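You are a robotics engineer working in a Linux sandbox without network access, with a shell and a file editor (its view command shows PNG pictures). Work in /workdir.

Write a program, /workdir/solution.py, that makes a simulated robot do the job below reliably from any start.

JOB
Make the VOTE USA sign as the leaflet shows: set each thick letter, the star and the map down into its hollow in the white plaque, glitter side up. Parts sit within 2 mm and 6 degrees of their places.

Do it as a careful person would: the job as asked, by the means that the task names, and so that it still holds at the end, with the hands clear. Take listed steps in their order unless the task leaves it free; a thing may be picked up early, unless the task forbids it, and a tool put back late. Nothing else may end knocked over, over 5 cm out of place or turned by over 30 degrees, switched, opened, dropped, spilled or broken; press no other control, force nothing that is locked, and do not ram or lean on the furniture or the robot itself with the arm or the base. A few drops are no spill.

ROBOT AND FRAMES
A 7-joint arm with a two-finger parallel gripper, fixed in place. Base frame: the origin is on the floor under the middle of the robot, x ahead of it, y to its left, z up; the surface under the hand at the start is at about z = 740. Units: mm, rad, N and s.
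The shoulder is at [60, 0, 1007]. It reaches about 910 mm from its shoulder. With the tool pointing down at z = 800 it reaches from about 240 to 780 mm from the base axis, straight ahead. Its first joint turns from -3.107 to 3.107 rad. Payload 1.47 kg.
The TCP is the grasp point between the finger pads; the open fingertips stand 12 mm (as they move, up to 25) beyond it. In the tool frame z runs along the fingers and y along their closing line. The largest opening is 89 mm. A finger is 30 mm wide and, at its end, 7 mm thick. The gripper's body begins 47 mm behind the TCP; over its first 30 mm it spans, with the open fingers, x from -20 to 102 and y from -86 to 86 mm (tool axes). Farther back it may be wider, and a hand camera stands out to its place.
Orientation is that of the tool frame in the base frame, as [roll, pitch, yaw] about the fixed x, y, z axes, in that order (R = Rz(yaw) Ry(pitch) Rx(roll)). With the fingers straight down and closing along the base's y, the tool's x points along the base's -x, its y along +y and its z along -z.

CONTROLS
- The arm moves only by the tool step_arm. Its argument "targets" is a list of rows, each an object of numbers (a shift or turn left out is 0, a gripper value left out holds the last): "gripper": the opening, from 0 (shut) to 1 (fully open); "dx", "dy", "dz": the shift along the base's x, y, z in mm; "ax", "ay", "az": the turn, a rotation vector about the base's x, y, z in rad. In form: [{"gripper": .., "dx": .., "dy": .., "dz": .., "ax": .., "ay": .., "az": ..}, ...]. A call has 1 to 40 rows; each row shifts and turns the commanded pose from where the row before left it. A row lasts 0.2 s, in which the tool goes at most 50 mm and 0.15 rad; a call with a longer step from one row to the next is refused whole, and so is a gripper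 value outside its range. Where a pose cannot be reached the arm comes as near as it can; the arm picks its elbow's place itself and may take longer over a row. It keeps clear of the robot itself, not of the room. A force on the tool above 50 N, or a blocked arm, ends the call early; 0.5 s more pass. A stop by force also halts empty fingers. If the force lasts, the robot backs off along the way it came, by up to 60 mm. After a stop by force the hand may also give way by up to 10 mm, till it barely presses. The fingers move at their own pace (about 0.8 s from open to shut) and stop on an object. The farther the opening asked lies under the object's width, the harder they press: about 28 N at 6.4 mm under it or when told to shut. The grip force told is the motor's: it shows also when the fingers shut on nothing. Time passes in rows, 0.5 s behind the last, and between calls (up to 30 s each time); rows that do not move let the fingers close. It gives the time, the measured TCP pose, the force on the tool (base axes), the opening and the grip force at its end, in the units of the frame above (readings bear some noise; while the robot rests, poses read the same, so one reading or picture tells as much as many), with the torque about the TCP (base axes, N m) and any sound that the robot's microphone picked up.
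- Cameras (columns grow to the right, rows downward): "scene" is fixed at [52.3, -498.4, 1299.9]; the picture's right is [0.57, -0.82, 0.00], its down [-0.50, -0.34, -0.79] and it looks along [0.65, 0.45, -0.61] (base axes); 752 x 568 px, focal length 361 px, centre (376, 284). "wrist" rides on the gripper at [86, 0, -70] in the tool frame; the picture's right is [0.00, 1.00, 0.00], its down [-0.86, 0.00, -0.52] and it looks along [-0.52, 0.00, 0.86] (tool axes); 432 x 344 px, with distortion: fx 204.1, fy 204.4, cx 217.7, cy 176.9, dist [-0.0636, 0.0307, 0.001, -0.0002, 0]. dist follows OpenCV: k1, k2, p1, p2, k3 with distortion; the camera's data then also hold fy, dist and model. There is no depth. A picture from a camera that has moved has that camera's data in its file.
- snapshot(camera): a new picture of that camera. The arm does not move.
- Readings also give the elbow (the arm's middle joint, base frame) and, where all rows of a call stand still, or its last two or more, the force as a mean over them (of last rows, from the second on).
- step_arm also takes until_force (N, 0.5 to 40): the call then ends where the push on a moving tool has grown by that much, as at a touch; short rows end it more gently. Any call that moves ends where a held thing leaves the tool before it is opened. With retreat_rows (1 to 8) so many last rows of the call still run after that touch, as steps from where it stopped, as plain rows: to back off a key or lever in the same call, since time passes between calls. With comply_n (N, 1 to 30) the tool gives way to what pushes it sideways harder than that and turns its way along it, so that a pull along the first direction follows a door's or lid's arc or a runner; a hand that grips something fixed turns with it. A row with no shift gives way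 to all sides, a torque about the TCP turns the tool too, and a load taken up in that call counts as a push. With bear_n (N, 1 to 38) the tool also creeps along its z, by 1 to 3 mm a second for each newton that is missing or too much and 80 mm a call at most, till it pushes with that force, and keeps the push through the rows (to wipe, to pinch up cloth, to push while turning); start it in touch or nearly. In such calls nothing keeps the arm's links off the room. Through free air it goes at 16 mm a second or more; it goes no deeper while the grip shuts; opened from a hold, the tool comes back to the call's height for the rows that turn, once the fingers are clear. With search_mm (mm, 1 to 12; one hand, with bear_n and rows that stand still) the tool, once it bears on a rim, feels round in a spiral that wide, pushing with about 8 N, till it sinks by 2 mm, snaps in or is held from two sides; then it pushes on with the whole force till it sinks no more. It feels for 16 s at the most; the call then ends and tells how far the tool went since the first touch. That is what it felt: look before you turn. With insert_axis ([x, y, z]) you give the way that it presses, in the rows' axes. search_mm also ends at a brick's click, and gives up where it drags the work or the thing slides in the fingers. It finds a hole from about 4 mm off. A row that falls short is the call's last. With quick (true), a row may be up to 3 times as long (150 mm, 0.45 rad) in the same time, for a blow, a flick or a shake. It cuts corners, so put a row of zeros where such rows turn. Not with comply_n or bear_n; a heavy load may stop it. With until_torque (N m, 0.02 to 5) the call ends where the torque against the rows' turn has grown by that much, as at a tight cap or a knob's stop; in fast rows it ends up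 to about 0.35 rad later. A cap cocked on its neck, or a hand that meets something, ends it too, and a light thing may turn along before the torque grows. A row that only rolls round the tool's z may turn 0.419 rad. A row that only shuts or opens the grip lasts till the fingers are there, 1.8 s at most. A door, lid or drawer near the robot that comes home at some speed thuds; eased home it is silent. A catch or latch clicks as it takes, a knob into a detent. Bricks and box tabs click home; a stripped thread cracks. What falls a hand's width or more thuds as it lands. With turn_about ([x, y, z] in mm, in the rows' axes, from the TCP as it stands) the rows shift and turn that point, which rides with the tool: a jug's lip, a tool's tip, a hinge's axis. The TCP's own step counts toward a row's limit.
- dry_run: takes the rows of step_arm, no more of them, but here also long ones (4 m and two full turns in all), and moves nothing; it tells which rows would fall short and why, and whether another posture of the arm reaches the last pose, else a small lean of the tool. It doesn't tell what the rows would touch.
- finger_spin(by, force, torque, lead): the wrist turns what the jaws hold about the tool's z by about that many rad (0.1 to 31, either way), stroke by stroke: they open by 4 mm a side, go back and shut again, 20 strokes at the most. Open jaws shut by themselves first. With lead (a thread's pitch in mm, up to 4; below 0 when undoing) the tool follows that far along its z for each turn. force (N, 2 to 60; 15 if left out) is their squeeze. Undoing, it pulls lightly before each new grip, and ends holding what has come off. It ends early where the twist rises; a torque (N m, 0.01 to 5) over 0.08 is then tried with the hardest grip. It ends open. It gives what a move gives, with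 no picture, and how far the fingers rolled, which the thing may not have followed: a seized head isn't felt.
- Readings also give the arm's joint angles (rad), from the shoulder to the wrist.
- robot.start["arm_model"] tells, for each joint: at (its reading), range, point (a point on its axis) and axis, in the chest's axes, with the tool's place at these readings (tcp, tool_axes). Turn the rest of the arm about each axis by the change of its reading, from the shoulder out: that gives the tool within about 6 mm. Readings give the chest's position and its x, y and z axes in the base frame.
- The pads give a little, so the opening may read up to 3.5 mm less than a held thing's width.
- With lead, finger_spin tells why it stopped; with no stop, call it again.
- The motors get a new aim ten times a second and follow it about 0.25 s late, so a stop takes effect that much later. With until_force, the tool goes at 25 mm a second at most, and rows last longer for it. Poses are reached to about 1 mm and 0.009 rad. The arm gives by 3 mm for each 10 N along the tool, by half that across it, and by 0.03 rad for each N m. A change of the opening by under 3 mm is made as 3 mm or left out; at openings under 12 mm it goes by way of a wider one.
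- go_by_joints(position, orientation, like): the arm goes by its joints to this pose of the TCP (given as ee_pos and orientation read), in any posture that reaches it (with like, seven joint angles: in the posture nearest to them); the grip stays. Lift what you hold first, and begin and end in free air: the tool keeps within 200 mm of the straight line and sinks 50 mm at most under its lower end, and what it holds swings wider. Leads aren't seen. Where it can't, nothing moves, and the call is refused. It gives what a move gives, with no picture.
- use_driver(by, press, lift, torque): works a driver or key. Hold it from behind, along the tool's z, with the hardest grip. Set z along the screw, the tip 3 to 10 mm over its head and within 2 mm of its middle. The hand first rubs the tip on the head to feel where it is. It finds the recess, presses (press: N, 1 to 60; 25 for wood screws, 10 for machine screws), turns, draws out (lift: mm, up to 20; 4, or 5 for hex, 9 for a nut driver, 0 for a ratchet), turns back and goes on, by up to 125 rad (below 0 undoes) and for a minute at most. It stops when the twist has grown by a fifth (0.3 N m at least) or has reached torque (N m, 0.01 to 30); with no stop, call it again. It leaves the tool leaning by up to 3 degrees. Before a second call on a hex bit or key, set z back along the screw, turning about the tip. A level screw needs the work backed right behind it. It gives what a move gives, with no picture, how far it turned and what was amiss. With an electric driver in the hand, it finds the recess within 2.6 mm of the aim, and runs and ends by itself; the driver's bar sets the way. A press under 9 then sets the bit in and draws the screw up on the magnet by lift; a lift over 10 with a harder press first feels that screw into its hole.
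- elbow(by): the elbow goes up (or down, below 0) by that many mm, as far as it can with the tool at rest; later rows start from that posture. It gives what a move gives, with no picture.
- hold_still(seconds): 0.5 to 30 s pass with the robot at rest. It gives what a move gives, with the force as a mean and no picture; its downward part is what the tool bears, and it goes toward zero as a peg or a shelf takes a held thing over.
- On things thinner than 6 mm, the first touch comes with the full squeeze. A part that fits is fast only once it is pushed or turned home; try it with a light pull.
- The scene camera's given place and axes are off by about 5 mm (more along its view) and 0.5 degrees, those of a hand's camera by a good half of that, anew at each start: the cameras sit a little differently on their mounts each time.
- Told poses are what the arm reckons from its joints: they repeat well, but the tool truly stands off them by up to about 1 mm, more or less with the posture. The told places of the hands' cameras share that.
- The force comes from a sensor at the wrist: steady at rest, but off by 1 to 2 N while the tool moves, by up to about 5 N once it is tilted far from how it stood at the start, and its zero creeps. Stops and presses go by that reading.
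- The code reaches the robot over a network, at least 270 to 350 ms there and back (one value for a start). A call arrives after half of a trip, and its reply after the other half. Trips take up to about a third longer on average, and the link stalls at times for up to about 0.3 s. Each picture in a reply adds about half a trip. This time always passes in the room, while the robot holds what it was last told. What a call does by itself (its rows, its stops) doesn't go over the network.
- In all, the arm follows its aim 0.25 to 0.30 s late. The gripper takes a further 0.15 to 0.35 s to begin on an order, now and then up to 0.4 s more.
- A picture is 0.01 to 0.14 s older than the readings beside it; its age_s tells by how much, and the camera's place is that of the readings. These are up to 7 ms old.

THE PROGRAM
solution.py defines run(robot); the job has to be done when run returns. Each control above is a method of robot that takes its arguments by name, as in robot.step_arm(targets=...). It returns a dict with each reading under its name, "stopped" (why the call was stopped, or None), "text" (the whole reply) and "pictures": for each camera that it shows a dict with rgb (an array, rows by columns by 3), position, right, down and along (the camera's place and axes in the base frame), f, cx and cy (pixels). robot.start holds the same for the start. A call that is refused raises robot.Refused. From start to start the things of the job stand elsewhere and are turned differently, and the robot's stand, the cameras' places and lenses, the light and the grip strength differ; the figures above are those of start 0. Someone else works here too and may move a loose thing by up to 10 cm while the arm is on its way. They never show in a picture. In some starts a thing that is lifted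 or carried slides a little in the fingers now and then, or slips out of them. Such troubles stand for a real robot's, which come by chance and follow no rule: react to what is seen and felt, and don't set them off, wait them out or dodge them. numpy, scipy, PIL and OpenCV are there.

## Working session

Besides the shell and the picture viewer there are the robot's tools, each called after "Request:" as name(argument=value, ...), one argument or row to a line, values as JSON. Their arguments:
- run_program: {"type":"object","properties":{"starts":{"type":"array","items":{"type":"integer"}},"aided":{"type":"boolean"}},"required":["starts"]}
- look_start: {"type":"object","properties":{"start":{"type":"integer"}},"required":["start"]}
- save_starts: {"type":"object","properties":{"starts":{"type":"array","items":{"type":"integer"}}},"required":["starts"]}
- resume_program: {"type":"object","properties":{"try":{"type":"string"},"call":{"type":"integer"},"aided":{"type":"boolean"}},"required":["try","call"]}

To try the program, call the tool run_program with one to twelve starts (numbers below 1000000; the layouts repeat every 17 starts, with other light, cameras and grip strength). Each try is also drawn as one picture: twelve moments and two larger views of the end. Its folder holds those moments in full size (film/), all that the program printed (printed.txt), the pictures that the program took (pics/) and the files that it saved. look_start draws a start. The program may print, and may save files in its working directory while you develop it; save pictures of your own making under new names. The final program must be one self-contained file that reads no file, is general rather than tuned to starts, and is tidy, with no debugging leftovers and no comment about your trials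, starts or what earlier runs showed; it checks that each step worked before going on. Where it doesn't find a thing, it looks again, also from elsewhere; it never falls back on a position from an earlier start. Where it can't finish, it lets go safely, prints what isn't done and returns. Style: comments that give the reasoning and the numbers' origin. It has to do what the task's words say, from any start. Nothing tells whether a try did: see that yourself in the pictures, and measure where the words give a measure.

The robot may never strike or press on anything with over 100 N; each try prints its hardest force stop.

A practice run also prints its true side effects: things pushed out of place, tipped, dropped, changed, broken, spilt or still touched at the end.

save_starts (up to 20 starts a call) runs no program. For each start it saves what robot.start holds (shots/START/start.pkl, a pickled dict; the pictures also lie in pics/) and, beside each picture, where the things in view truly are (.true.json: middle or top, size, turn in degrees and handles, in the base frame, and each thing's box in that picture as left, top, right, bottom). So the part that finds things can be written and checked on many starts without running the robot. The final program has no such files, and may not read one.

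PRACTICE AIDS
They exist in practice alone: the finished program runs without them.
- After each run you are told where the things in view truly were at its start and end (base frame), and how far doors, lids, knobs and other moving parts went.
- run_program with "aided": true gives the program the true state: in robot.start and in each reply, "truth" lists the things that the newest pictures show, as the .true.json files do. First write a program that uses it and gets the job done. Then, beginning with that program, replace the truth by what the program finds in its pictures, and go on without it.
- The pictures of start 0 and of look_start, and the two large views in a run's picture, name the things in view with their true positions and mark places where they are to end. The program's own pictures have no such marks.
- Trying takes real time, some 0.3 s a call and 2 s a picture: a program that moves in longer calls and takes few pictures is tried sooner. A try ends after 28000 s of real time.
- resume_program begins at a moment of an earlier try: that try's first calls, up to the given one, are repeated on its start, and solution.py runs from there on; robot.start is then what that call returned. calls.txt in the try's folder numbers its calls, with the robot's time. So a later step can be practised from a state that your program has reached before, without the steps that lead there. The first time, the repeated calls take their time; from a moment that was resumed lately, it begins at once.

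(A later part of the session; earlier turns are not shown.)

View /workdir/runs/050_start506/film.png

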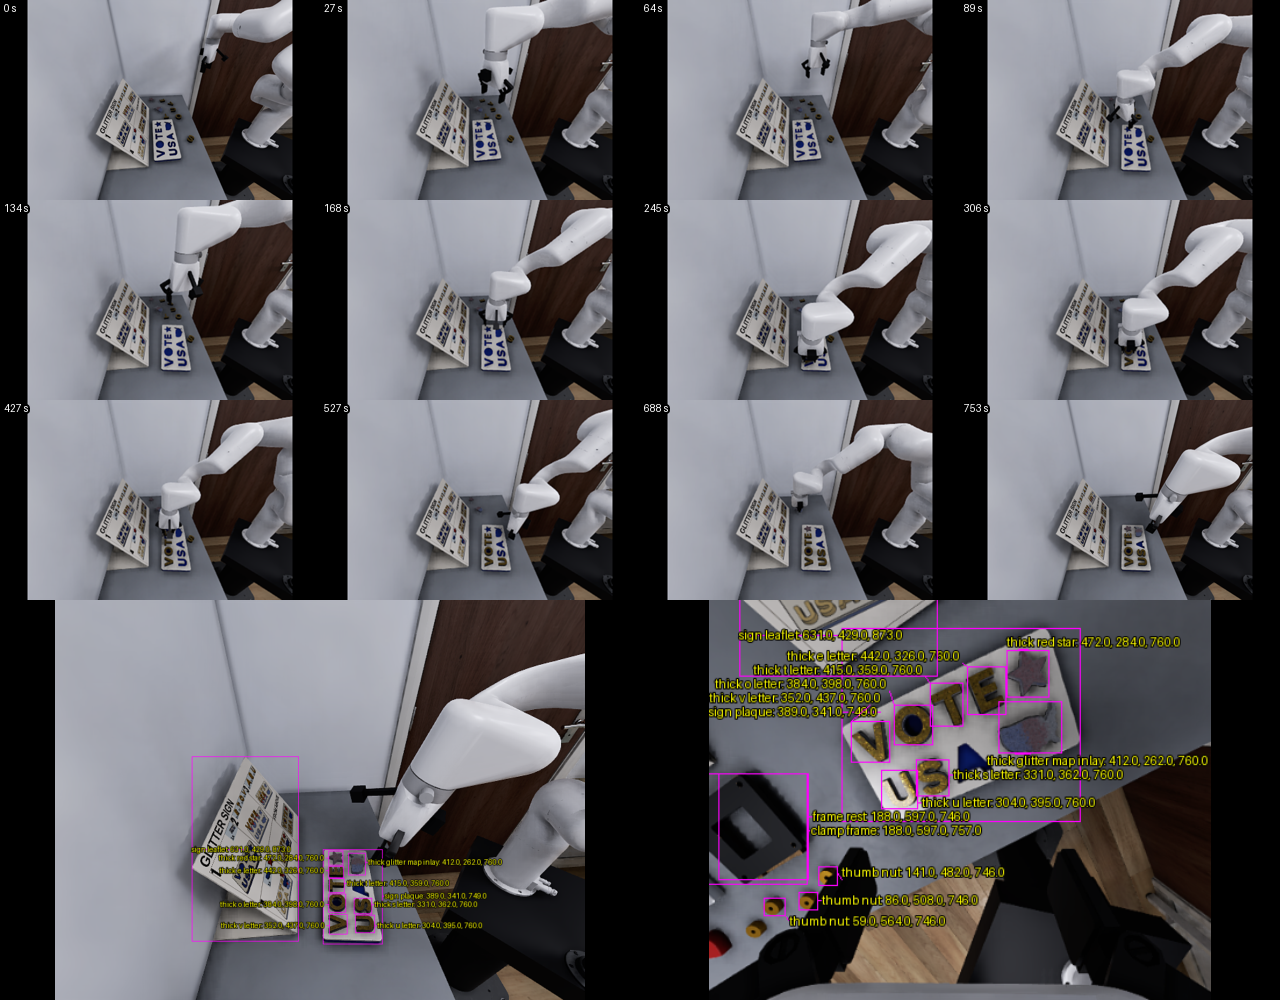

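```bash
cd /workdir; cat runs/050_start506/notes.txt | cut -c1-220 | sed -n '135,260p' | grep -v 'hold \|fit pick'; sed -n 286,304p dev/src/80_job.py; cat dev/src/60_plan.py
```

```text
  534 #65 sight/insert/attempt [336.   354.3  810.8    2.25   0.01]
  538 #66 sight/insert/attempt [336.2  353.8  793.2    2.24   0.01]
  549    insert True
  558    feel 10.0
  558    is_seated S True
  566 #67 look_down/locate/attempt [799.   184.7  810.3    0.79   0.5 ]
  566    recognise (0, 'A0.94 map0.39')
  566    setting_grip A None
  566    shifting_grip A (array([843.35, 227.63, 771.08,   0.95,   0.75]), np.float64(44.208097562917686))
  570 #68 pick/shift/make_room [843.2  226.   809.8    0.95   0.75]
  577 #69 pick/shift/make_room [843.5  226.9  771.6    0.95   0.75]
  583    pick A False
  583    shift A True
  586 #70 look_down/locate/attempt [799.6  185.1  813.2    0.79   0.51]
  586    recognise (0, 'A0.94 star0.37 map0.25')
  589 #71 look_down/locate/attempt [820.3  195.6  813.4    1.05   0.51]
  589    recognise (0, 'A0.92 star0.29 map0.29')
  589    setting_grip A None
  589    shifting_grip A (array([862.19, 233.67, 771.08,   0.7 ,   0.75]), np.float64(44.208097562917686))
  594 #72 pick/shift/make_room [861.8  233.   812.5    0.69   0.76]
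  600 #73 pick/shift/make_room [862.4  233.7  773.4    0.69   0.76]
  607    pick A False
  607    shift A True
  611 #74 look_down/locate/attempt [819.3  194.7  813.4    1.05   0.51]
  611    recognise (2, 'A0.88 map0.29')
  619 #75 look_down/locate/attempt [868.2  208.9  813.9    0.26   0.7 ]
  619    recognise (1, 'A0.81 map0.32')
  619    setting_grip A None
  619    shifting_grip A None
  619    shift A False
  619    dragging_way A None
  619    drag A False
  619    move_neighbour A False
  625 #76 look_down/locate/attempt [714.6  102.6  810.9    0.26   0.25]
  625    recognise (1, 'star1.00 map0.23')
  625    is_star_face_down False
  625    setting_grip star (array([774.5 , 122.27, 773.83,   2.22,  -0.2 ]), np.float64(42.6486420927363), np.float64(5.026548245743669))
  635 #77 pick/attempt/place [774.1  122.9  810.8    2.22  -0.2 ]
  640 #78 pick/attempt/place [774.1  122.5  774.5    2.22  -0.2 ]
  644    pick star True
  654 #79 sight/insert/attempt [476.1  283.4  810.6   -0.89  -0.2 ]
  658 #80 sight/insert/attempt [475.7  284.8  795.4   -0.89  -0.2 ]
  676    insert True
  686    feel 9.9
  686    is_seated star True
  691 #81 look_down/locate/attempt [599.1  219.8  810.    -0.78   0.25]
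  691    recognise (0, 'A0.29 map0.90')
  691    setting_grip map (array([648.04, 168.92, 771.44,   0.07,   0.  ]), np.float64(41.57416079688113), np.float64(0.0))
  697 #82 pick/attempt/place [647.8  168.4  809.9    0.07  -0.01]
  702 #83 pick/attempt/place [647.8  168.3  771.4    0.07  -0.01]
  706    pick map True
  711 #84 sight/insert/attempt [409.3  259.5  810.4   -0.89  -0.  ]
  716 #85 sight/insert/attempt [409.1  260.5  792.4   -0.89  -0.  ]
  725    insert True
  735    feel 9.9
  735    is_seated map True
  742 #86 look_down/locate/attempt [868.   208.1  809.8    0.26   0.7 ]
  742    recognise (0, 'A0.79')
  742    setting_grip A None
  742    shifting_grip A None
  742    shift A False
  742    dragging_way A None
  742    drag A False
  742    move_neighbour A False
  753 #87 look_down/withdraw/run [326.2  321.6  959.5    0.26   0.25]
  753 END VOTEUSstarmap 758.23 cpu 39.71
                    self.recognise(view, place, 60, 1.0)

    def locate(self, part):
        """A fresh view from above in which the part is recognised, or None."""
        for _ in range(4):
            if part not in self.loose:
                self.search([part])
            if part not in self.loose:
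                return None
            xy = self.loose.pop(part).pose[:2]
            for skip, half in ((0, 60), (3, 120)):  # the second view is from elsewhere, against glare
                view = self.look_down(xy, 20 * skip, skip)
                if view:
                    self.recognise(view, xy, half, 1.0)
                if part in self.loose:
                    if skip == 0 and np.linalg.norm(self.loose[part].pose[:2] - xy) < 15:
                        return view
                    break
        return None

# ---------------------------------------------------------------- where the hand can go
# A tool pose is [x, y, z, yaw, tilt]. Yaw is the direction in which the camera stands out; tilt
# swings the fingers towards that side, so that their closing line always stays level.

MARGIN = 10.0  # kept between the hand and the walls or the leaflet
TIGHT = 5.0  # the same where a part leaves no choice
TIGHTEST = 3.5  # ... and where it lies in a lane that is hardly wider than the hand
HOVER = 70.0  # TCP over the table on the way: a carried part clears seated ones by 10 mm
WRIST_TURN = 2.65  # of the last joint's 3.05 rad; nearer its stop the arm swings the elbow down
WRIST_BEND = 0.25  # a wrist that gets straighter than this may flip over
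WRIST_REACH = 638.0  # shoulder to wrist, of 649 mm with the arm stretched


def tool_axes(poses):
    """Rotation matrices of tool poses."""
    ahead, up = at_height(unit(poses[..., 3]), 0), np.array([0.0, 0.0, 1.0])
    c, s = np.cos(poses[..., 4:5]), np.sin(poses[..., 4:5])
    x, z = c * ahead + s * up, s * ahead - c * up
    return np.stack([x, np.cross(z, x), z], -1)


def to_base(poses, points):
    """Tool-frame points in the base frame, for each of the poses."""
    return poses[..., None, :3] + points @ np.swapaxes(tool_axes(poses), -1, -2)


def bearing(poses):
    return np.arctan2(poses[..., 1] - SHOULDER[1], poses[..., 0] - SHOULDER[0])


def unwound(poses):
    """The same poses with the yaw that the wrist reaches without passing its stop."""
    poses = np.array(poses, float)
    poses[..., 3] = bearing(poses) + wrap(poses[..., 3] - bearing(poses))
    return poses


def wrist_of(poses):
    """Where the wrist is with the elbow up, the axis about which it bends, and how far it is bent.

    From the arm's model: the wrist lies 247 mm behind the TCP and 76 mm off the tool's axis; it is
    351 mm from the elbow and that 298 mm from the shoulder; the forearm points 0.22 rad lower still.
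    """
    axis = tool_axes(poses)[..., 2]
    flange = poses[..., :3] - 247 * axis
    wrist = flange - 76 * at_height(unit(bearing(flange)), 0)
    for _ in range(3):
        outward, far = unit(bearing(wrist)), np.linalg.norm(wrist - SHOULDER, axis=-1, keepdims=True)
        pitch = (np.arcsin((wrist - SHOULDER)[..., 2:] / far) - 0.22
                 - np.arccos(np.clip((351 ** 2 + far ** 2 - 298 ** 2) / (2 * 351 * far), -1, 1)))
        hinge = np.cross(np.concatenate([outward * np.cos(pitch), np.sin(pitch)], -1), axis)
        bend = hinge[..., 1] * outward[..., 0] - hinge[..., 0] * outward[..., 1]
        hinge /= np.linalg.norm(hinge, axis=-1, keepdims=True) + 1e-9
        wrist = flange - 76 * np.cross(axis, hinge)
    return wrist, hinge, bend


def reachable(poses, slack=0.0):
    wrist, _, bend = wrist_of(poses)
    stretch = np.linalg.norm(wrist - SHOULDER, axis=-1)
    turn = abs(poses[..., 3] - bearing(poses)) + 0.8 * abs(poses[..., 4])
    return ((stretch < WRIST_REACH + 6 * slack) & (stretch > 170)
            & (turn < WRIST_TURN + 0.15 * slack) & (bend > WRIST_BEND - 0.05 * slack))


# Balls that cover the hand: x, y, z and radius in the tool frame, and the share of the opening by
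# which they move along y. They are the fingers, knuckles, body, side box, camera and flange.
HAND_BALLS = np.array(
    [(0, side * 5, z, 17, side / 2) for side in (1, -1) for z in (8, -20)]
    + [(0, side * 27, -50, 21, side / 2) for side in (1, -1)]
    + [(0, side * y, z, r, 0) for side in (1, -1) for y, z, r in ((26, -72, 30), (18, -120, 38))]
    + [(-38, 0, -85, 22, 0), (-38, 0, -108, 22, 0), (86, 0, -78, 23, 0), (55, 0, -95, 22, 0)]
    + [(0, 42, -160, 16, 0), (0, -42, -160, 16, 0), (0, 0, -170, 44, 0), (0, 0, -215, 48, 0), (0, 0, -260, 52, 0)])


class Room:
    """The table's frame and height, and the leaflet's pose (None if there is none)."""

    def __init__(self, table, z, leaflet):
        self.table, self.z, self.leaflet = table, z, leaflet

    def inset(self, xy):
        """How far points lie inside this job's share of the table."""
        u, v = np.moveaxis(local(xy, self.table), -1, 0)
        return np.minimum(np.minimum(-u, OWN_LENGTH + u), np.minimum(v, TABLE_DEPTH - v))

    def gap(self, points):
        """A lower bound of the distance to the walls, the next job and the leaflet."""
        u, v, z = np.moveaxis(local(points, self.table) - [0, 0, self.z], -1, 0)
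        door_frame = np.hypot(np.maximum(-u, 0), np.maximum(v + 20, 0))  # stands proud of the wall
        next_job = np.maximum(NEXT_JOB[0] + u, z - NEXT_JOB[1])
        gap = np.min([WALL_GAP - u, TABLE_DEPTH - v, door_frame, next_job], 0)
        if self.leaflet is None:
            return gap
        # A wedge without an end on the left, where the next job's leaflet stands in the same row.
        u, v, z = np.moveaxis(local(points, self.leaflet) - [0, 0, self.z], -1, 0)
        before = z * np.sin(LEAFLET_LEAN) - v * np.cos(LEAFLET_LEAN)
        beside = u - LEAFLET_SIZE[0] / 2
        above = z - LEAFLET_SIZE[1] * np.cos(LEAFLET_LEAN)
        return np.minimum(gap, np.hypot(np.maximum(beside, 0), np.maximum(np.maximum(before, above), 0)))

    def clearance(self, poses, opening):
        """The least gap round the hand and wrist. All but the fingers also stay over the work."""
        spread = np.multiply.outer(opening, HAND_BALLS[:, 4:] * [0, 1, 0])
        centres, radii = to_base(poses, HAND_BALLS[:, :3] + spread), HAND_BALLS[:, 3]
        gaps = self.gap(centres) - radii
        over = centres[..., 4:, 2] - radii[4:] - (self.z + PLAQUE_HEIGHT)
        # The wrist's housing stands out 88 mm to the right; the elbow's wandering adds up to 12 mm.
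        wrist, hinge, _ = wrist_of(poses)
        housing = np.minimum(self.gap(wrist) - 70, self.gap(wrist - 45 * hinge) - 55)
        return np.minimum(np.minimum(gaps.min(-1), over.min(-1)), housing)

    def route(self, start, goal, opening, carrying):
        """Poses to go through from start to goal, or None.

        If the straight way is blocked, the hand slides to a roomy spot, turns there and slides on.
        A carried part stays low and over the table, so that a slip does no harm.
        """
        here, there = self.clearance(np.array([start, goal]), opening)
        least = min(MARGIN, here, there) - 2
        if there < TIGHTEST - 1:
            return None

        def free(a, b):
            count = int(np.max(abs(b - a) / [8, 8, 8, 0.06, 0.06])) + 2
            poses = np.linspace(a, b, count)[1:]
            return reachable(poses, 1).all() and self.clearance(poses, opening).min() > least

        if free(start, goal):
            return [goal]
        level = max(start[2], goal[2])
        heights = [level] if carrying else [level, level + 90, max(level, self.z + 310)]
        spots = placed(corners(np.arange(-940, -50, 40), np.arange(50, 400, 40), heights), self.table)
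        # A lane beside the leaflet has to be entered and left along its middle.
        mouths = turned(corners([0], np.arange(-240, 0, 40), [0]), self.table[2])
        spots = np.vstack([spots, start[:3] + mouths, goal[:3] + mouths])
        way = np.linalg.norm(spots - start[:3], axis=1) + np.linalg.norm(spots - goal[:3], axis=1)
        spots = spots[np.argsort(way)]
        for share in ((0.5, 0.5), (0, 1)):
            turns = [start[3:] + part * (goal[3:] - start[3:]) for part in share]
            first, second = (np.c_[spots, np.tile(turn, (len(spots), 1))] for turn in turns)
            roomy = np.minimum(self.clearance(first, opening), self.clearance(second, opening)) > least
            for a, b in zip(first[roomy], second[roomy]):
                if free(start, a) and free(b, goal) and free(a, b):
                    return [a, goal] if share[0] == share[1] else [a, b, goal]
        return None

    def viewpoints(self, target, height, camera, yaw_now, slant):
        """Tool poses at this height, or higher, that look down on a point, the best first.

        camera is the camera's place in the tool frame; slant is how far it should stand aside of
        the point for each mm of height.
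        """
        aside = np.vstack([[0, 0]] + [r * unit(np.arange(12) * np.pi / 6) for r in (0.2, 0.4, 0.6, 0.8)])
        poses = np.array([(*offset, z, yaw, tilt) for offset in aside for z in (height, height + 60)
                          for yaw in np.radians(np.arange(0, 360, 15)) for tilt in (0, 0.25, 0.5, 0.7)])
        axes, miss = tool_axes(poses), np.linalg.norm(poses[:, :2] - slant, axis=1)
        eye = axes @ camera
        sight = np.c_[-poses[:, :2], -np.ones(len(poses))]
        poses[:, :2] = target[:2] + poses[:, :2] * (poses[:, 2:3] + eye[:, 2:] - target[2]) - eye[:, :2]
        poses = unwound(poses)
        # The camera looks 0.54 rad inwards; its picture is clear from 0.15 to 0.65 rad.
        x, y, z = np.einsum("ni,nij->jn", sight, axes)
        inwards = np.arctan2(-x, z)
        gap = self.clearance(poses, FULL_OPENING)
        good = reachable(poses) & (gap > MARGIN) & (inwards > 0.15) & (inwards < 0.65) & (abs(y) < 0.45 * z)
        cost = (6 * miss + 1.5 * poses[:, 4] + 0.4 * abs(poses[:, 3] - yaw_now) + 10 / np.maximum(gap, 1)
                + 0.04 * (poses[:, 2] - height))
        return poses[good][np.argsort(cost[good])]


# ---------------------------------------------------------------- grips

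SLACK = 5.0  # between a pad and the part on the way down
SETTING_TIPS = 7.5  # fingertips over a part's underside: they end 1.5 mm over the plaque
SHIFTING_TIPS = 3.5  # the same for a part that is only moved on the table
SETTING_TILTS = (0.0, 0.2, -0.2)  # up to 0.2 rad the pads still bear on their full width
SHIFTING_TILTS = (0.0, 0.2, -0.2, 0.35, -0.35, 0.5, 0.62, 0.75, 0.87)
TURNING_TILTS = (-0.58, 0.9)  # as far apart as the table allows the camera and the hand's body
DRAGGING_TILTS = (0.0, 0.2, -0.2, 0.35, -0.35, 0.45, 0.55, -0.5, 0.63, 0.75, 0.87)

# tool: the tool's pose in the part's frame, with z from the part's underside. firmness: by how many
# mm the two pads' contacts overlap along the pads; below zero only friction keeps the part from turning.
Grip = collections.namedtuple("Grip", "tool width firmness")


def pad_span(tilt, tip, depth):
    """Middle (from the TCP, along the yaw) and half length of a level cut through a pad, depth
    above its lowest corner."""
    if tilt == 0:
        return 0.0, FINGER_WIDTH / 2
    side, slope = np.sign(tilt), np.tan(abs(tilt))
    corner = tip * np.sin(tilt) - side * FINGER_WIDTH / 2 * np.cos(tilt)
    back, on = depth * slope, min(depth / slope, FINGER_WIDTH / np.cos(tilt) - depth * slope)
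    return corner + side * (on - back) / 2, (on + back) / 2


@functools.cache
def grips_of(part, tilts, tips):
    """All ways in which the flat pads hold this part without wedging it out."""
    outline, normals = trace(part.outer, 0.4)
    grips = []
    for yaw in np.radians(np.arange(0, 360, 6)):
        (along, across), facing = turned(outline, -yaw).T, turned(normals, -yaw)[:, 1]
        for tilt, shift in itertools.product(tilts, (0, -4, 4, -8, 8)):
            depth = PART_HEIGHT - tips - 2.5
            under = abs(along - shift) <= pad_span(tilt, 0, depth)[1]
            high, low = across[under].max(), across[under].min()
            one = under & (across > high - 0.4) & (facing > 0.92)
            other = under & (across < low + 0.4) & (facing < -0.92)
            if not (one.any() and other.any()):
                continue
            firmness = min(along[one].max() - along[other].min(), along[other].max() - along[one].min())
            if firmness < -4:
                continue
            tip = fingertip(high - low)
            xy = turned([shift - pad_span(tilt, tip, depth)[0], (high + low) / 2], yaw)
            z = tips + tip * np.cos(tilt) + FINGER_WIDTH / 2 * abs(np.sin(tilt))
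            grips.append((*xy, z, yaw, tilt, high - low, min(firmness, 8) - 0.25 * abs(shift)))
    grips = np.array(grips)
    return Grip(grips[:, :5], grips[:, 5], grips[:, 6])


def tool_for(tool, pose, underside):
    """Base-frame tool poses from tool poses in the frame of a part."""
    poses = placed(tool, pose)
    poses[..., 2] += underside
    poses[..., 3] += pose[2]
    return unwound(poses)


def finger_gap(poses, openings, things):
    """The least level distance from the fingers to the things (shape, pose, top) that reach up to them."""
    rim = [(x, y, z) for x in np.linspace(-15, 15, 7) for y, z in ((0, 0), (7, 0), (14, -12), (0, -12), (14, -24))]
    points = np.array(rim) + np.stack([0 * openings, openings / 2, fingertip(openings)], -1)[:, None]
    points = to_base(poses, np.concatenate([points, points * [1, -1, 1]], 1))
    gap = np.full(len(poses), 80.0)
    for shape, pose, top in things:
        near = np.linalg.norm(poses[:, :2] - pose[:2], axis=1) < shape.radius + 90
        distance = np.where(points[near, :, 2] < top + 1, shape.distance(points[near], pose), 80)
        gap[near] = np.minimum(gap[near], distance.min(1))
    return gap
```

```bash
cd /workdir; ls runs/050_start506/pics/*.png | awk -F/ '{print NR-2": "$NF}' | sed -n '68,80p'; grep -n '' runs/050_start506/calls.txt | sed -n '310,345p' | cut -c1-200; grep 'fit pick A' runs/050_start506/notes.txt; cat dev/src/70_arm.py
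```

```text
66: 353_wrist.png
67: 356_wrist.png
68: 373_wrist.png
69: 376_wrist.png
70: 380_wrist.png
71: 387_wrist.png
72: 389_wrist.png
73: 392_wrist.png
74: 396_wrist.png
75: 402_wrist.png
76: 407_wrist.png
77: 411_wrist.png
78: 416_wrist.png
310:310 536.0 s step_arm
311:311 538.5 s step_arm
312:312 538.8 s snapshot
313:313 540.2 s step_arm
314:314 541.5 s step_arm
315:315 542.8 s step_arm
316:316 545.7 s step_arm
317:317 547.1 s step_arm
318:318 548.6 s step_arm
319:319 550.5 s step_arm
320:320 551.8 s step_arm
321:321 553.1 s step_arm
322:322 555.9 s step_arm
323:323 557.0 s step_arm
324:324 558.5 s step_arm
325:325 561.4 s step_arm
326:326 563.6 s step_arm
327:327 565.7 s step_arm
328:328 566.1 s snapshot
329:329 568.4 s step_arm
330:330 570.1 s step_arm
331:331 570.4 s snapshot
332:332 572.0 s step_arm
333:333 573.3 s step_arm
334:334 576.6 s step_arm
335:335 576.9 s snapshot
336:336 579.3 s step_arm
337:337 581.1 s step_arm
338:338 582.8 s step_arm
339:339 584.7 s step_arm
340:340 586.4 s step_arm
341:341 586.7 s snapshot
342:342 589.1 s step_arm
343:343 589.4 s snapshot
344:344 591.6 s step_arm
345:345 593.5 s step_arm
  570    fit pick A [ 15.05   8.84 -47.89] -1.99 0.81
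  577    fit pick A [ 13.82   8.27 -47.57] -1.99 0.84
  594    fit pick A [ 14.21   8.33 -47.82] -1.93 0.81
  600    fit pick A [ 13.4    8.19 -47.86] -1.93 0.83


# ---------------------------------------------------------------- the arm

TOUCH = 3.5  # N; the force reading is off by up to 2 N while the tool moves
COARSE = 0.75  # the arm rounds its aim to steps of 1 mm and 0.009 rad, so it may miss by this much


class Slipped(Exception):
    """The held part has left the fingers."""


class Arm:
    """Moves by tool poses. step_arm only takes steps from the last commanded pose, so that is kept."""

    def __init__(self, robot):
        self.robot, self.reading = robot, robot.start
        self.mount = np.zeros(6)
        self.lean = np.zeros(3)  # a small turn on top of the aim, see settle
        self.gripped = None  # the opening at which a part is held
        # The last joint tells on which side of its stop the wrist is.
        self.aim = np.r_[0, 0, 0, bearing(self.position) - self.reading["joint angles"][6], 0]
        self.aim, self.aim_axes = self.pose, self.rotation
        told = robot.start["pictures"]["wrist"]["position"]
        self.camera = (np.asarray(told) - self.position) @ self.rotation

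    @property
    def position(self):
        return np.array(self.reading["ee_pos"], float)

    @property
    def rotation(self):
        return Rotation.from_euler("xyz", self.reading["orientation"]).as_matrix()

    @property
    def opening(self):
        return self.reading["opening"]

    @property
    def pose(self):
        axes = self.rotation
        return np.r_[self.position, self.aim[3] + wrap(yaw_of(axes) - self.aim[3]), np.arcsin(axes[2, 0])]

    @property
    def elbow_aside(self):
        sideways = unit(bearing(wrist_of(self.pose)[0]) + np.pi / 2)
        return abs((self.reading["elbow"] - SHOULDER)[:2] @ sideways)

    @property
    def is_askew(self):
        """All planning is for the elbow up. It is held aside if the wrist is near its stop, or if the
        shoulder's first and third joint have turned far against each other."""
        return self.elbow_aside > 80 or abs(self.reading["joint angles"][2]) > 1.3

    def leaning_axes(self, pose):
        return Rotation.from_rotvec(self.lean).as_matrix() @ tool_axes(pose)

    def move(self, goal, step=40.0, **options):
        """Go straight to a pose; False if the arm was stopped or fell short."""
        goal = np.array(goal, float)
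        change = goal - self.aim
        count = int(max(np.linalg.norm(change[:3]) / step, np.linalg.norm(change[3:]) / 0.13)) + 1
        rows = []
        for pose in np.linspace(self.aim, goal, count + 1)[1:]:
            axes = self.leaning_axes(pose)
            turn = Rotation.from_matrix(axes @ self.aim_axes.T).as_rotvec()
            pieces = int(np.linalg.norm(turn) / 0.149) + 1  # after a stop the tool may stand awry
            row = np.r_[pose[:3] - self.aim[:3], turn] / pieces
            rows += [dict(zip(("dx", "dy", "dz", "ax", "ay", "az"), map(float, row)))] * pieces
            self.aim, self.aim_axes = pose, axes
        rows.append({})  # the arm follows its aim late
        return all(self.take(self.robot.step_arm(targets=rows[first:first + 40], **options))
                   for first in range(0, len(rows), 40))

    def take(self, reading):
        """Take in the reply to a move; False if the arm was stopped or fell short."""
        self.reading = reading
        short = reading["stopped"] or "out of reach" in reading["text"]
        if short:  # the commanded pose is now where the tool got to
            self.aim, self.aim_axes = self.pose, self.rotation
        if self.gripped and (self.opening < self.gripped - 8 or "left the tool" in str(short)):
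            raise Slipped
        return not short

    def go(self, goal, step=40.0, **options):
        """A long move, in stages. As the hand turns, the elbow wanders sideways by about 0.15 rad
        for each rad; unless it is raised again in between, the forearm ends up against the wall."""
        stages = int(np.linalg.norm(goal[3:] - self.aim[3:]) / 0.8) + 1
        for pose in np.linspace(self.aim, goal, stages + 1)[1:]:
            arrived = self.move(pose, step, **options)
            if self.elbow_aside > 30:
                self.take(self.robot.elbow(by=300))
            if not arrived:
                return False
        return True

    def straighten(self):
        """Turn the wrist to the middle of its range and the shoulder's third joint back to zero."""
        outward = bearing(self.aim)
        self.go(np.r_[self.aim[:3], outward, 0])
        _, _, _, elbow, _, wrist, _ = self.reading["joint angles"]
        with contextlib.suppress(self.robot.Refused):  # the work can mostly go on without it
            self.reading = self.robot.go_by_joints(position=self.reading["ee_pos"],
                                                   orientation=self.reading["orientation"],
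                                                   like=[float(outward), 0, 0, elbow, 0, wrist, 0])
            self.aim, self.aim_axes = self.pose, self.rotation

    def lift_to(self, z):
        return self.move(np.r_[self.aim[:2], z, self.aim[3:]], step=15)

    def lower_to(self, z, step=2.0):
        """Go down gently; False if something was touched before."""
        aim = self.aim
        if self.move(np.r_[aim[:2], z, aim[3:]], step=step, until_force=TOUCH):
            return True
        # After a touch the commanded pose stays on the rows' line.
        self.aim, self.aim_axes = np.r_[aim[:2], self.position[2], aim[3:]], self.leaning_axes(aim)
        return False

    def settle(self, goal, point=None):
        """Bring x, y and yaw to the goal's, as nearly as the arm's steps allow.

        A point well beyond the TCP can be placed between the steps, by leaning the tool by a degree
        at most: one step of turn moves the underside of a held part by only 0.3 mm.
        """
        fine = point is not None
        point = point if fine else np.zeros(3)
        for _ in range(8):
            lever = self.rotation @ point
            miss = (goal[:3] + tool_axes(goal) @ point - self.position - lever) * [1, 1, 0]
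            turn = goal[3] - self.pose[3]
            turn = turn if abs(turn) > 0.0055 else 0
            if np.linalg.norm(miss) < (0.25 if fine else COARSE) and not turn:
                return
            miss += np.cross(self.lean, lever) * [1, 1, 0]  # as it would be without the lean
            if np.linalg.norm(miss) > COARSE:
                self.lean, shift = np.zeros(3), 0.8 * miss
            else:
                self.lean, shift = np.cross(lever, miss) / max(lever @ lever, 1), np.zeros(3)
            if not self.move(self.aim + np.r_[shift, turn, 0]):
                return

    def open_to(self, opening):
        self.gripped = None
        self.reading = self.robot.step_arm(targets=[{"gripper": float(min(opening / FULL_OPENING, 1))}])

    def grip(self):
        self.open_to(0)
        self.gripped = self.opening

    def look(self):
        picture = self.robot.snapshot(camera="wrist")["pictures"]["wrist"]
        return View(picture, self.mount, (self.position, self.rotation, self.opening))
```

```bash
cd /workdir; ls runs/050_start506/pics/*.png | awk -F/ '{printf $NF" "}' | tr ' ' '\n' | sed -n '64,84p' | tr '\n' ' '; python3 - <<'E'
import cv2, glob, numpy as np
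fs=sorted(glob.glob('runs/050_start506/pics/*_wrist.png'))
fs=[f for f in fs if 326<=int(f.split('/')[-1][:3])<=362]
print(fs)
ims=[]
for f in fs[:9]:
    im=cv2.imread(f); cv2.putText(im,f.split('/')[-1][:3],(5,20),0,0.7,(0,255,0),2); ims.append(im)
while len(ims)<9: ims.append(np.zeros_like(ims[0]))
cv2.imwrite('/tmp/a506.png',np.vstack([np.hstack(ims[i:i+3]) for i in (0,3,6)]))
E
cat dev/src/99_debug.py; cat dev/sum.sh; ls dev
```

```text
322_wrist.png 338_wrist.png 342_wrist.png 346_wrist.png 353_wrist.png 356_wrist.png 373_wrist.png 376_wrist.png 380_wrist.png 387_wrist.png 389_wrist.png 392_wrist.png 396_wrist.png 402_wrist.png 407_wrist.png 411_wrist.png 416_wrist.png 419_wrist.png 427_wrist.png 430_wrist.png 452_wrist.png ['runs/050_start506/pics/338_wrist.png', 'runs/050_start506/pics/342_wrist.png', 'runs/050_start506/pics/346_wrist.png', 'runs/050_start506/pics/353_wrist.png', 'runs/050_start506/pics/356_wrist.png']

import pickle, time, sys, traceback, inspect
np.set_printoptions(suppress=True, precision=2, linewidth=200)
LOG=[]; OUT=open('notes.txt','w'); CTX={}
def note(*a):
    j=CTX.get('job')
    print('%5.0f'%(j.arm.reading['time'] if j else 0),*[round(float(x),2) if isinstance(x,(float,np.floating)) else x for x in a],file=OUT,flush=True)
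def callers(n=3): 
    f=sys._getframe(2); o=[]
    while f and len(o)<n:
        if f.f_code.co_name not in('g','<genexpr>'): o.append(f.f_code.co_name)
        f=f.f_back
    return '/'.join(o)
def look(self):
    if self.reading['time']>3000 or len(LOG)>320: raise RuntimeError('too long')
    r=self.robot.snapshot(camera='wrist'); j=CTX['job']
    tag=callers()
    LOG.append(dict(tag=tag,pic=r['pictures']['wrist'],truth=r.get('truth'),mount=self.mount,r={k:v for k,v in self.reading.items() if k not in('pictures','truth')},hold=j.hold and (j.hold.part.name,)+tuple(j.hold[1:]),top=j.top,plaque=j.plaque,seated=[p.name for p in j.seated],loose={p.name:tuple(s) for p,s in j.loose.items()},room=j.room and (j.room.table,j.room.z,j.room.leaflet)))
    note('#%d'%(len(LOG)-1),tag,self.pose)
    return View(r['pictures']['wrist'], self.mount, (self.position, self.rotation, self.opening))
Arm.look=look
_move=Arm.move
def move(self,goal,*a,**k):
    c=callers(3); j=CTX['job']; CTX['n']=CTX.get('n',0)+c.startswith('settle')
    if 'lower_to/insert' in c and j.hold: CTX['s']=turned((self.position+self.rotation@j.hold.origin)[:2]-j.home(j.hold.part)[:2],-self.pose[3])
    try: ok=_move(self,goal,*a,**k)
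    except Slipped:
        note('SLIP',j.hold and j.hold.part.name,c,self.pose,self.opening,self.reading['stopped']); raise
    st=self.reading['stopped'] or ''
    if 'leant' in self.reading['text']: note('STOP LEANT',c,self.pose,self.reading['joint angles'],[x for x in self.reading['text'].split('\n') if 'leant' in x])
    if 'lower_to/insert' in c and k.get('step')==1 and j.hold:
        p=self.position+self.rotation@j.hold.origin; h=j.home(j.hold.part); yaw=self.pose[3]+j.hold.heading
        per=2*np.pi/len(j.hold.part.twists)
        note('TOUCH',j.hold.part.name,'%.2f %.2f %.2f %.2f'%(*turned(p[:2]-h[:2],-self.pose[3]),np.degrees((yaw-h[2]+per/2)%per-per/2),p[2]-j.top+6),CTX.pop('n',0),'hold %.2f %.2f %.2f %.4f'%(*j.hold.origin,j.hold.heading),'' if 'changed by' in st else st[:200] or 'NOSTOP')
    elif not ok and not ('changed by' in st and ('feel' in c or 'set_down' in c)): note('STOP',c,self.pose-goal,self.reading['force'],self.opening,st[:200],'reach' if 'out of reach' in self.reading['text'] else '')
    if c.startswith('drag'): note('  dragmove',self.pose-goal,self.reading['force'])
    return ok
Arm.move=move
def spy(name,show=lambda r:r,quiet=lambda r:False):
    if not hasattr(Job,name): return
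    f=getattr(Job,name)
    def g(self,*a,**k):
        r=f(self,*a,**k)
        if not quiet(r): note('  ',name,*[x.name for x in a if isinstance(x,Part)],show(r))
        return r
    setattr(Job,name,g)
_fit=fit_part
def fit_part(views,part,*a,**k):
    r=_fit(views,part,*a,**k); c=callers(1); j=CTX['job']
    if c=='recognise': CTX.setdefault('f',[]).append('%s%.2f'%(part.name,r.share))
    else: note('   fit',c,part.name,relative(r.pose,j.arm.pose[[0,1,3]])*[1,1,57.3],r.top-j.top,r.share)
    return r
_fh=fit_hold
def fit_hold(views,hold):
    r=_fh(views,hold); note('   hold',r.origin-hold.origin,57.3*(r.heading-hold.heading)); return r
spy('recognise',lambda r:(len(r),' '.join(CTX.pop('f',[]))))
for n in 'is_star_face_down check_again pick insert is_seated shift set_down setting_grip shifting_grip rescue retrieve drag dragging_way catch turn_up move_neighbour'.split(): spy(n)
spy('feel',lambda r:r and r-CTX['job'].top); spy('track_plaque',quiet=lambda r:r); spy('travel',quiet=lambda r:r); spy('locate',quiet=lambda r:r)
_sf=spot_fallen
def spot_fallen(views,part,centre,z,th):
    r=_sf(views,part,centre,z,th); t=[t for l in LOG[-len(views):] for t in l['truth'] or [] if 'thick' in t['name'] and (' %s letter'%part.name.lower() in t['name'] or part.name in t['name'])]
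    LOG[-1]['fallen']=(part.name,len(views),centre)
    note('FALLEN',part.name,t and (t[0]['centre'],t[0]['yaw'],t[0]['tilt']),*['(%.0f %.0f %.0f y%.0f l%.0f s%.2f)'%(*s.pose[:2],s.top-8,np.degrees(s.pose[2]),57*np.linalg.norm(s.lean),s.share) for s in r[:3]]); return r
spot_fallen=spot_fallen
_find=Traces.find
def find(self,part,half,*a):
    r=_find(self,part,half,*a); n=len(self.eyes); t=[t for l in LOG[-n:] for t in l['truth'] or [] if 'thick' in t['name'] and (' %s letter'%part.name.lower() in t['name'] or part.name in t['name'])]
    LOG[-1]['body']=(part.name,n,self.grid.xy.mean((0,1)),half)
    note('BODY',part.name,half,n,t and (t[0]['centre'],t[0]['tilt']),'->',r.middle.round(),'%.0f s%.2f'%(np.degrees(np.arccos(np.clip(r.axes[2,2],-1,1))),r.score)); return r
Traces.find=find
_ut=Arm.straighten
def straighten(self):
    a=np.round(self.reading['joint angles'],2); p=self.pose; _ut(self); note('STOP UNTWIST',a,np.round(self.reading['joint angles'],2),self.pose-p)
Arm.straighten=straighten
_init=Job.__init__
def init(self,robot):
    CTX['job']=self; _init(self,robot)
Job.__init__=init
_run=run
def run(robot):
    try: _run(robot)
    except Exception: traceback.print_exc(); traceback.print_exc(file=OUT)
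    finally:
        j=CTX['job']; note('END',''.join(p.name for p in j.seated),j.top,'cpu',time.process_time())
        pickle.dump(LOG,open('log.pkl','wb'))
cd /workdir/runs; for r in $1; do echo "== $r"; grep -E 'TOUCH|STOP|SLIP|DROP|FALLEN|Error|GiveUp|insert False|is_seated .* False|place .* False|shift |drag |END|pick .* False|travel False|locate|track_plaque|set_down False|rescue|retrieve' $r/notes.txt | grep -v '#' | grep -vE 'STOP lower_to/(drag|retrieve).*changed by' | cut -c1-150 | awk '{ if ($2=="TOUCH") {if ($3!=last) printf "%s:",$3; last=$3; printf "%.0f ",$7} else if ($2=="STOP"||$2=="SLIP"||$2=="END"||$2=="FALLEN"||$2~/Error|GiveUp/||$1~/Error|GiveUp/) {printf "\n   %s\n   ",$0; last=""} else {printf "[%s %s %s] ",$2,$3,$4; last=""} }' | grep -v '^ *$' | head -${2:-40}; done
a.png
av.pkl
b.png
build.sh
c.png
cal.pkl
data.py
drops.py
droptest.py
droptest2.py
droptest3.py
e1.py
e2.py
e3.py
e4.py
e5.py
ed.py
explib.py
fallen.pkl
hand.py
kin.py
lib.py
mock.py
p6.py
pale.py
paletest.py
paletest2.py
parts1.py
parts2.py
plq.pkl
plq0.py
plq1.py
plq2.pkl
plq2.py
pushtest.py
r303.py
r39.sh
room.pkl
rooms.pkl
s.pkl
sE.pkl
sc0.png
sc1.png
sc2.png
src
starttest.py
sum.sh
t1.py
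t10.py
t11.py
t12.py
t13.py
t14.py
t15.py
t16.py
t17.py
t18.py
t19.py
t1b.py
t2.py
t20.py
t21.py
t22.py
t23.py
t24.py
t25.py
t26.py
t27.py
t28.py
t29.py
t3.py
t30.py
t31.py
t32.py
t33.py
t34.py
t35.py
t36.py
t37.py
t38.py
t39.py
t4.py
t40.py
t41.py
t42.py
t43.py
t44.py
t45.py
t46.py
t47.py
t48.py
t49.py
t5.py
t50.py
t51.py
t52.py
t53.py
t54.py
t55.py
t56.py
t57.py
t6.py
t7.py
t8.py
t9.py
touch.pkl
util.py
ws.png
```

View /tmp/a506.png

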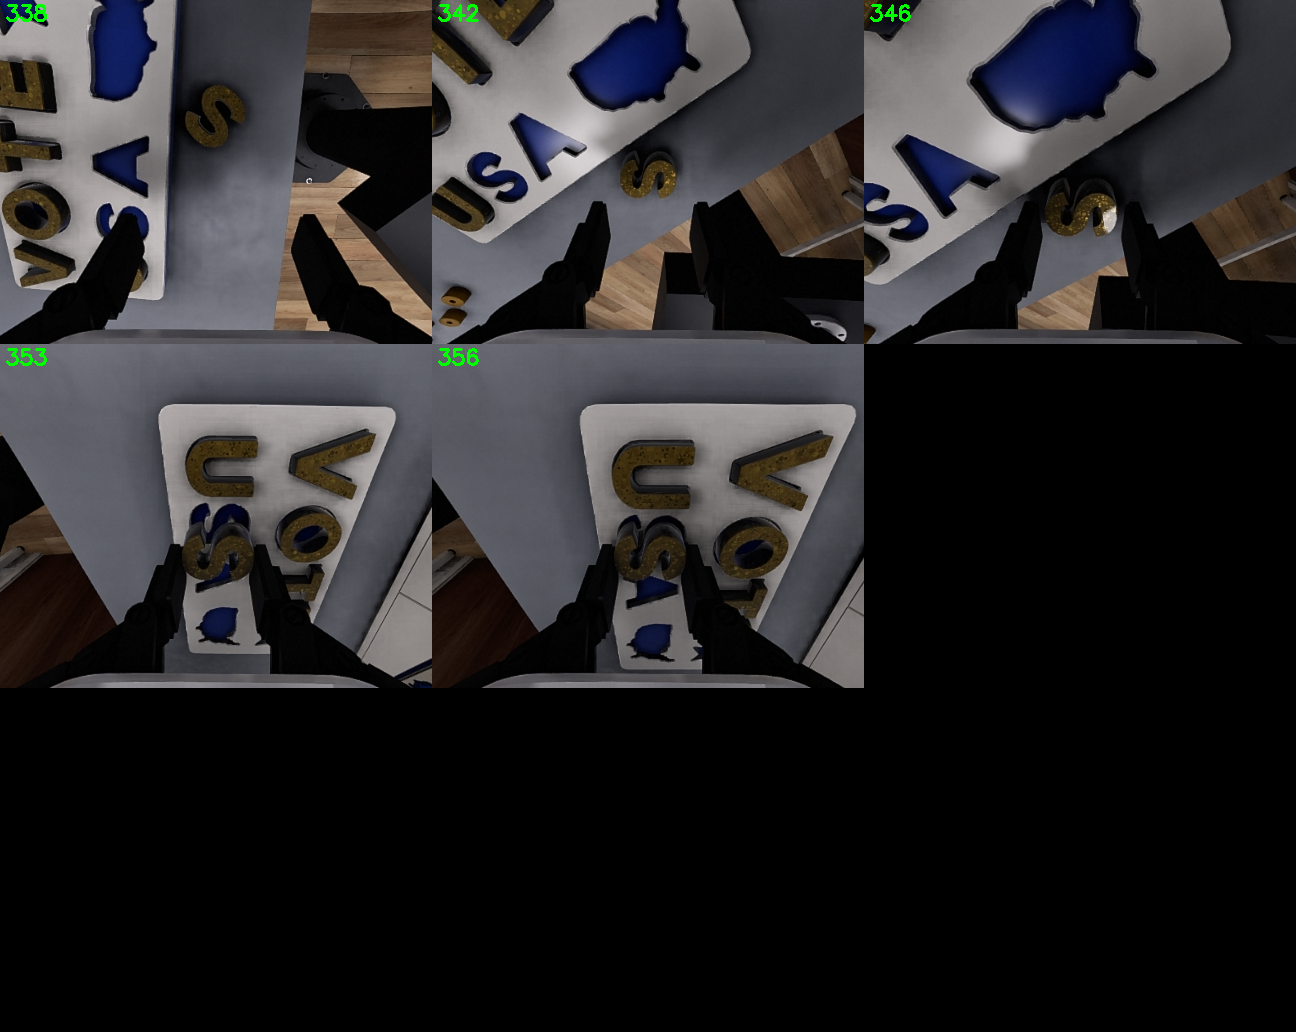

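```bash
cd /workdir; python3 - <<'E'
import cv2, glob, numpy as np
fs=sorted(glob.glob('runs/050_start506/pics/*_wrist.png'))
fs=[f for f in fs if 373<=int(f.split('/')[-1][:3])<=407]
ims=[]
for f in fs[:9]:
    im=cv2.imread(f); cv2.putText(im,f.split('/')[-1][:3],(5,20),0,0.7,(0,255,0),2); ims.append(im)
while len(ims)<9: ims.append(np.zeros_like(ims[0]))
cv2.imwrite('/tmp/a506.png',np.vstack([np.hstack(ims[i:i+3]) for i in (0,3,6)]))
E
cat dev/lib.py dev/mock.py | head -80; sed -n 1,182p dev/src/10_kit.py | cut -c1-130 | grep -v '^ *(\?[-0-9]' | grep -v '^ *"[-0-9 ,.]*"' | head -150
```

```text
import glob,sys,time,pickle
sys.path.insert(0,'/workdir/dev')
exec(''.join(open(f).read() for f in sorted(glob.glob('/workdir/dev/src/[0-8]*.py'))))
from util import tile,save,start
from data import log,T
np.set_printoptions(suppress=True,precision=2,linewidth=170)
def hand_of(r): return (np.array(r['ee_pos']),Rotation.from_euler('xyz',r['orientation']).as_matrix(),r['opening'])
def view_of(l,mount=np.zeros(6)):
    return View(l['pic'],mount if 'dist' in l['pic'] else np.zeros(6),hand_of(l['r']) if 'dist' in l['pic'] else None)
P={p.name:p for p in PARTS}
def pname(n): return n.split()[1].upper() if 'letter' in n else n.split()[2]
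def tpose(t):
    p=np.r_[t['centre'][:2],np.radians(t['yaw'])]
    return compose(p,[0,-2.25,0]) if 'star' in t['name'] else p
def runlog(pat): return pickle.load(open(sorted(glob.glob(f'/workdir/runs/{pat}/log.pkl'))[-1],'rb'))
def V_(l): return view_of(l,l['mount'])
def bright(im,g=.7): return (255*(np.clip(im,0,255)/255)**g).astype(np.uint8)
def job_at(l):
    j=Job.__new__(Job); j.room=Room(*l['room']); j.plaque=l['plaque']; j.top=l['top']; j.hold=None; j.lost={}; j.overturned={}
    j.loose={P[n]:Sighting(*s) for n,s in l['loose'].items()}; j.seated=[P[n] for n in l['seated']]
    return j
from lib import *
import lib
class MArm:
    def __init__(s): s.opening=88.9; s.lean=0; s.camera=np.array([86,0,-70.]); s.log=[]
    def go(s,p,step=0): s.aim=np.array(p); return True
    def open_to(s,o): s.opening=min(o,88.9)
    def lift_to(s,z): s.aim=s.aim.copy(); s.aim[2]=z
    def look(s): return True
class MJob(Job):
    def __init__(s,n,jit=None):
        t=T(n); rooms=pickle.load(open('/workdir/dev/room.pkl','rb')); s.room=Room(rooms[n][0],740.,rooms[n][1]); s.top=758.
        s.plaque=tpose(t['sign plaque']); s.arm=MArm(); s.arm.aim=unwound(np.r_[s.plaque[:2],1040,0,0]); s.hold=None; s.seated=[]; s.out=[]; s.lost={}; s.overturned={}; s.given_up=set()
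        s.loose={P[pname(k)]:Sighting(tpose(v),756.,1) for k,v in t.items() if 'thick' in k}
        if n==3: s.loose[P["star"]]=Sighting(np.array([788,315,-2.9]),756.,1)
        if jit is not None:
            for p,se in s.loose.items(): s.loose[p]=se._replace(pose=se.pose+jit.normal(0,1,3)*[1.5,1.5,.02])
            s.room.table=s.room.table+jit.normal(0,1,3)*[1.5,1.5,.003]; s.room.leaflet=s.room.leaflet+jit.normal(0,1,3)*[1.5,1.5,.003]
    def locate(s,part):
        v=s.look_down(s.loose[part].pose)
        if not v: s.out.append('NOVIEW')
        return True
    def pick(s,part,view,pose,width):
        s.arm.open_to(width+10)
        if not s.travel(s.hover(pose)): s.out.append('NOWAY'); return False
        seen=s.loose.pop(part); s.hold=Hold(part,(np.r_[seen.pose[:2],740]-pose[:3])@tool_axes(pose),seen.pose[2]-pose[3],width); s.arm.opening=width
        s.out.append('%s%s'%(part.name,'(%.1f)'%pose[4] if pose[4] else '')); return True
    def set_down(s,pose):
        if not s.travel(s.hover(s.tool_at(pose,740))): s.out.append('NOWAYdown'); return False
        s.loose[s.hold.part]=Sighting(pose,756.,1); s.hold=None; s.out.append('>%d,%d'%tuple(local(pose[:2],s.room.table))); return True
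    def insert(s,twist):
        if not s.travel(s.hover(s.tool_at(s.home(s.hold.part)+[0,0,twist],752))): s.out.append('NOWAYin'); return False
        s.seated.append(s.hold.part); s.hold=None; return True
    def is_seated(s,p): return True
    def drag(s,part):
        plan=s.dragging_way(part)
        if plan is None: return False
        pose,way=plan; s.arm.open_to(0)
        if not s.travel(s.hover(pose)): s.out.append('NOWAYdrag'); return False
        s.out.append('DRAG%s(t%.1f,%s,c%.0f)'%(part.name,pose[4],turned(way,-s.room.table[2]).round(),s.room.clearance(pose,0))); s.arm.aim=s.arm.aim+np.r_[way,0,0,0]
        s.loose[part]=s.loose[part]._replace(pose=s.loose[part].pose+np.r_[way,0]); return True
if __name__=='__main__':
  for n in range(17):
    t=time.time(); j=MJob(n,np.random.default_rng(int(sys.argv[1])+n) if len(sys.argv)>1 else None)
    for p in PARTS:
        if p not in j.loose: j.out.append('?'+p.name); continue
        j.place(p)
        if p not in j.seated: j.out.append('FAIL'+p.name+str(local(j.loose[p].pose[:2],j.room.table).round()))
    print(n,' '.join(j.out),'%.0fs'%(time.time()-t),flush=True)

# ---------------------------------------------------------------- plane geometry


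def wrap(angle):
    return (angle + np.pi) % (2 * np.pi) - np.pi


def unit(angle):
    return np.stack([np.cos(angle), np.sin(angle)], -1)


def turned(points, angle):
    out = np.array(points, float)
    c, s = np.cos(angle), np.sin(angle)
    out[..., :2] = out[..., :2] @ np.array([[c, s], [-s, c]])
    return out


def placed(points, pose):
    out = turned(points, pose[2])
    out[..., :2] += pose[:2]
    return out


def local(points, pose):
    out = np.array(points, float)
    out[..., :2] -= pose[:2]
    return turned(out, -pose[2])


def compose(pose, inner):
    return np.r_[placed(inner[:2], pose), pose[2] + inner[2]]


def relative(pose, frame):
    return np.r_[local(pose[:2], frame), wrap(pose[2] - frame[2])]


def at_height(points, z):
    points = np.asarray(points, float)
    return np.concatenate([points, np.full(points.shape[:-1] + (1,), z)], -1)


def arc(centre, radius, start, end, count=24):
    return np.asarray(centre) + radius * unit(np.radians(np.linspace(start, end, count)))


def polygon(text):
    return np.array([pair.split(",") for pair in text.split()], float)


def mirrored(text):
    half = polygon(text)
    return np.vstack([half, half[::-1] * [-1, 1]])


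def trace(loop, step):
    ring = np.vstack([loop, loop[:1]])
    if np.sum(ring[:-1, 0] * ring[1:, 1] - ring[:-1, 1] * ring[1:, 0]) < 0:
        ring = ring[::-1]
    run = np.r_[0, np.cumsum(np.linalg.norm(np.diff(ring, axis=0), axis=1))]

    def point(s):
        return np.stack([np.interp(s % run[-1], run, ring[:, i]) for i in (0, 1)], 1)

    s = np.arange(0, run[-1], step)
    ahead = point(s + 0.7) - point(s - 0.7)
    ahead /= np.linalg.norm(ahead, axis=1, keepdims=True)
    return point(s), np.stack([ahead[:, 1], -ahead[:, 0]], 1)


class Shape:

    def __init__(self, outer, holes=()):
        self.outer, self.holes = outer, list(holes)
        self.radius = np.linalg.norm(outer, axis=1).max()

    def edge(self, step):
        loops = [trace(loop, step) for loop in [self.outer] + self.holes]
        return (np.vstack([points for points, _ in loops]),
                np.vstack([loops[0][1]] + [-normals for _, normals in loops[1:]]))

    @functools.cache
    def distances(self):
        return ndimage.distance_transform_edt(np.pad(Shape(self.outer).stencil(0, 1), 80) < 0.3)

    def distance(self, points, pose):
        image = self.distances()
        at = local(points[..., :2], pose) + len(image) // 2
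        return ndimage.map_coordinates(image, [at[..., 1], at[..., 0]], order=1, cval=80)

    @functools.cache
    def stencil(self, yaw, res):
        size, fine = 2 * int(self.radius / res + 2) + 1, 4
        image = np.zeros((size * fine, size * fine), np.uint8)
        loops = [(turned(loop, yaw) / res + size / 2) * fine - 0.5
                 for loop in [self.outer] + self.holes]
        cv2.fillPoly(image, [np.round(loop * 16).astype(np.int32) for loop in loops], 255, shift=4)
        return cv2.resize(image, (size, size), interpolation=cv2.INTER_AREA) / np.float32(255)


# ---------------------------------------------------------------- the kit
# All outlines were traced from calibrated close-up pictures of the plaque and the parts. A part's
# origin is the middle of its bounding box, with x to the right and y up as the sign is read.

PART_HEIGHT = 16.0
PLAQUE_HEIGHT = 18.0
HOLLOW_DEPTH = 6.0
CLEARANCE = 0.76  # between a part and the wall of its hollow


class Part(Shape):
    def __init__(self, name, home, outer, holes=(), symmetry=1, red=None):
        super().__init__(outer, holes)
        self.name, self.gold = name, red is None
        self.red = red  # a pale part is red between these two x, blue left of them and silver on the right
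        self.home = np.r_[home, 0.0]  # its place in the plaque's frame
        self.twists = np.arange(symmetry) * 2 * np.pi / symmetry  # turns of it that look and fit alike
        self.turns = 0.001 if name == "O" else 1  # whether its yaw can be seen
        self.yaws = np.radians(np.arange(0, 360 / symmetry, 6))  # at which it is looked for
        points, normals = trace(outer, 0.5)
        self.hollow = placed(points + CLEARANCE * normals, self.home)
        inner = ndimage.binary_erosion(self.stencil(0, 1) > 0.5, iterations=3)
        self.core = np.argwhere(inner)[:, ::-1] - len(inner) // 2  # points well inside its face

    def back(self):
        return Part(self.name, (0, 0), self.outer * [-1, 1])


# The leaflet's steps: first VOTE, then USA, then the star and the map.
PARTS = [
    Part("V", (-98.15, 32.05), mirrored("0.6,-5.5 1.3,-4.3 9.7,19.9 19.8,19.9 4.8,-20")),
    Part("O", (-47.1, 31.85), arc((0, 0), 21.4, 0, 355, 72), [arc((0, 0), 12.1, 0, 350, 36)], 24),
    Part("T", (1.97, 32.04), mirrored("17.1,20 17.1,10.9 5.6,10.9 4.7,10 4.7,-20")),
    Part("E", (43.78, 32.12), polygon(
    Part("U", (-96.12, -32.16), mirrored(
    Part("S", (-53.05, -32.12), polygon(
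    Part("A", (-4.1, -32.08), mirrored("5,20 22.8,-20 12.6,-20 9.4,-12.2 8.2,-11.2"),
         [polygon("0,9.6 -5.5,-3.05 5.5,-3.05")]),
    # The star alone has its origin elsewhere, at its centre of symmetry.
    Part("star", (95.0, 29.88), np.vstack(
        [turned(polygon("0.8,23.1 0,23.6 -0.8,23.1 -6.7,9.25"), k * 2 * np.pi / 5) for k in range(5)]),
        symmetry=5, red=(-24, 24)),
    Part("map", (75.95, -31.97), polygon(
]
STAR = PARTS[-2]

# 260 x 134 mm, with corners of 9 mm radius.
```

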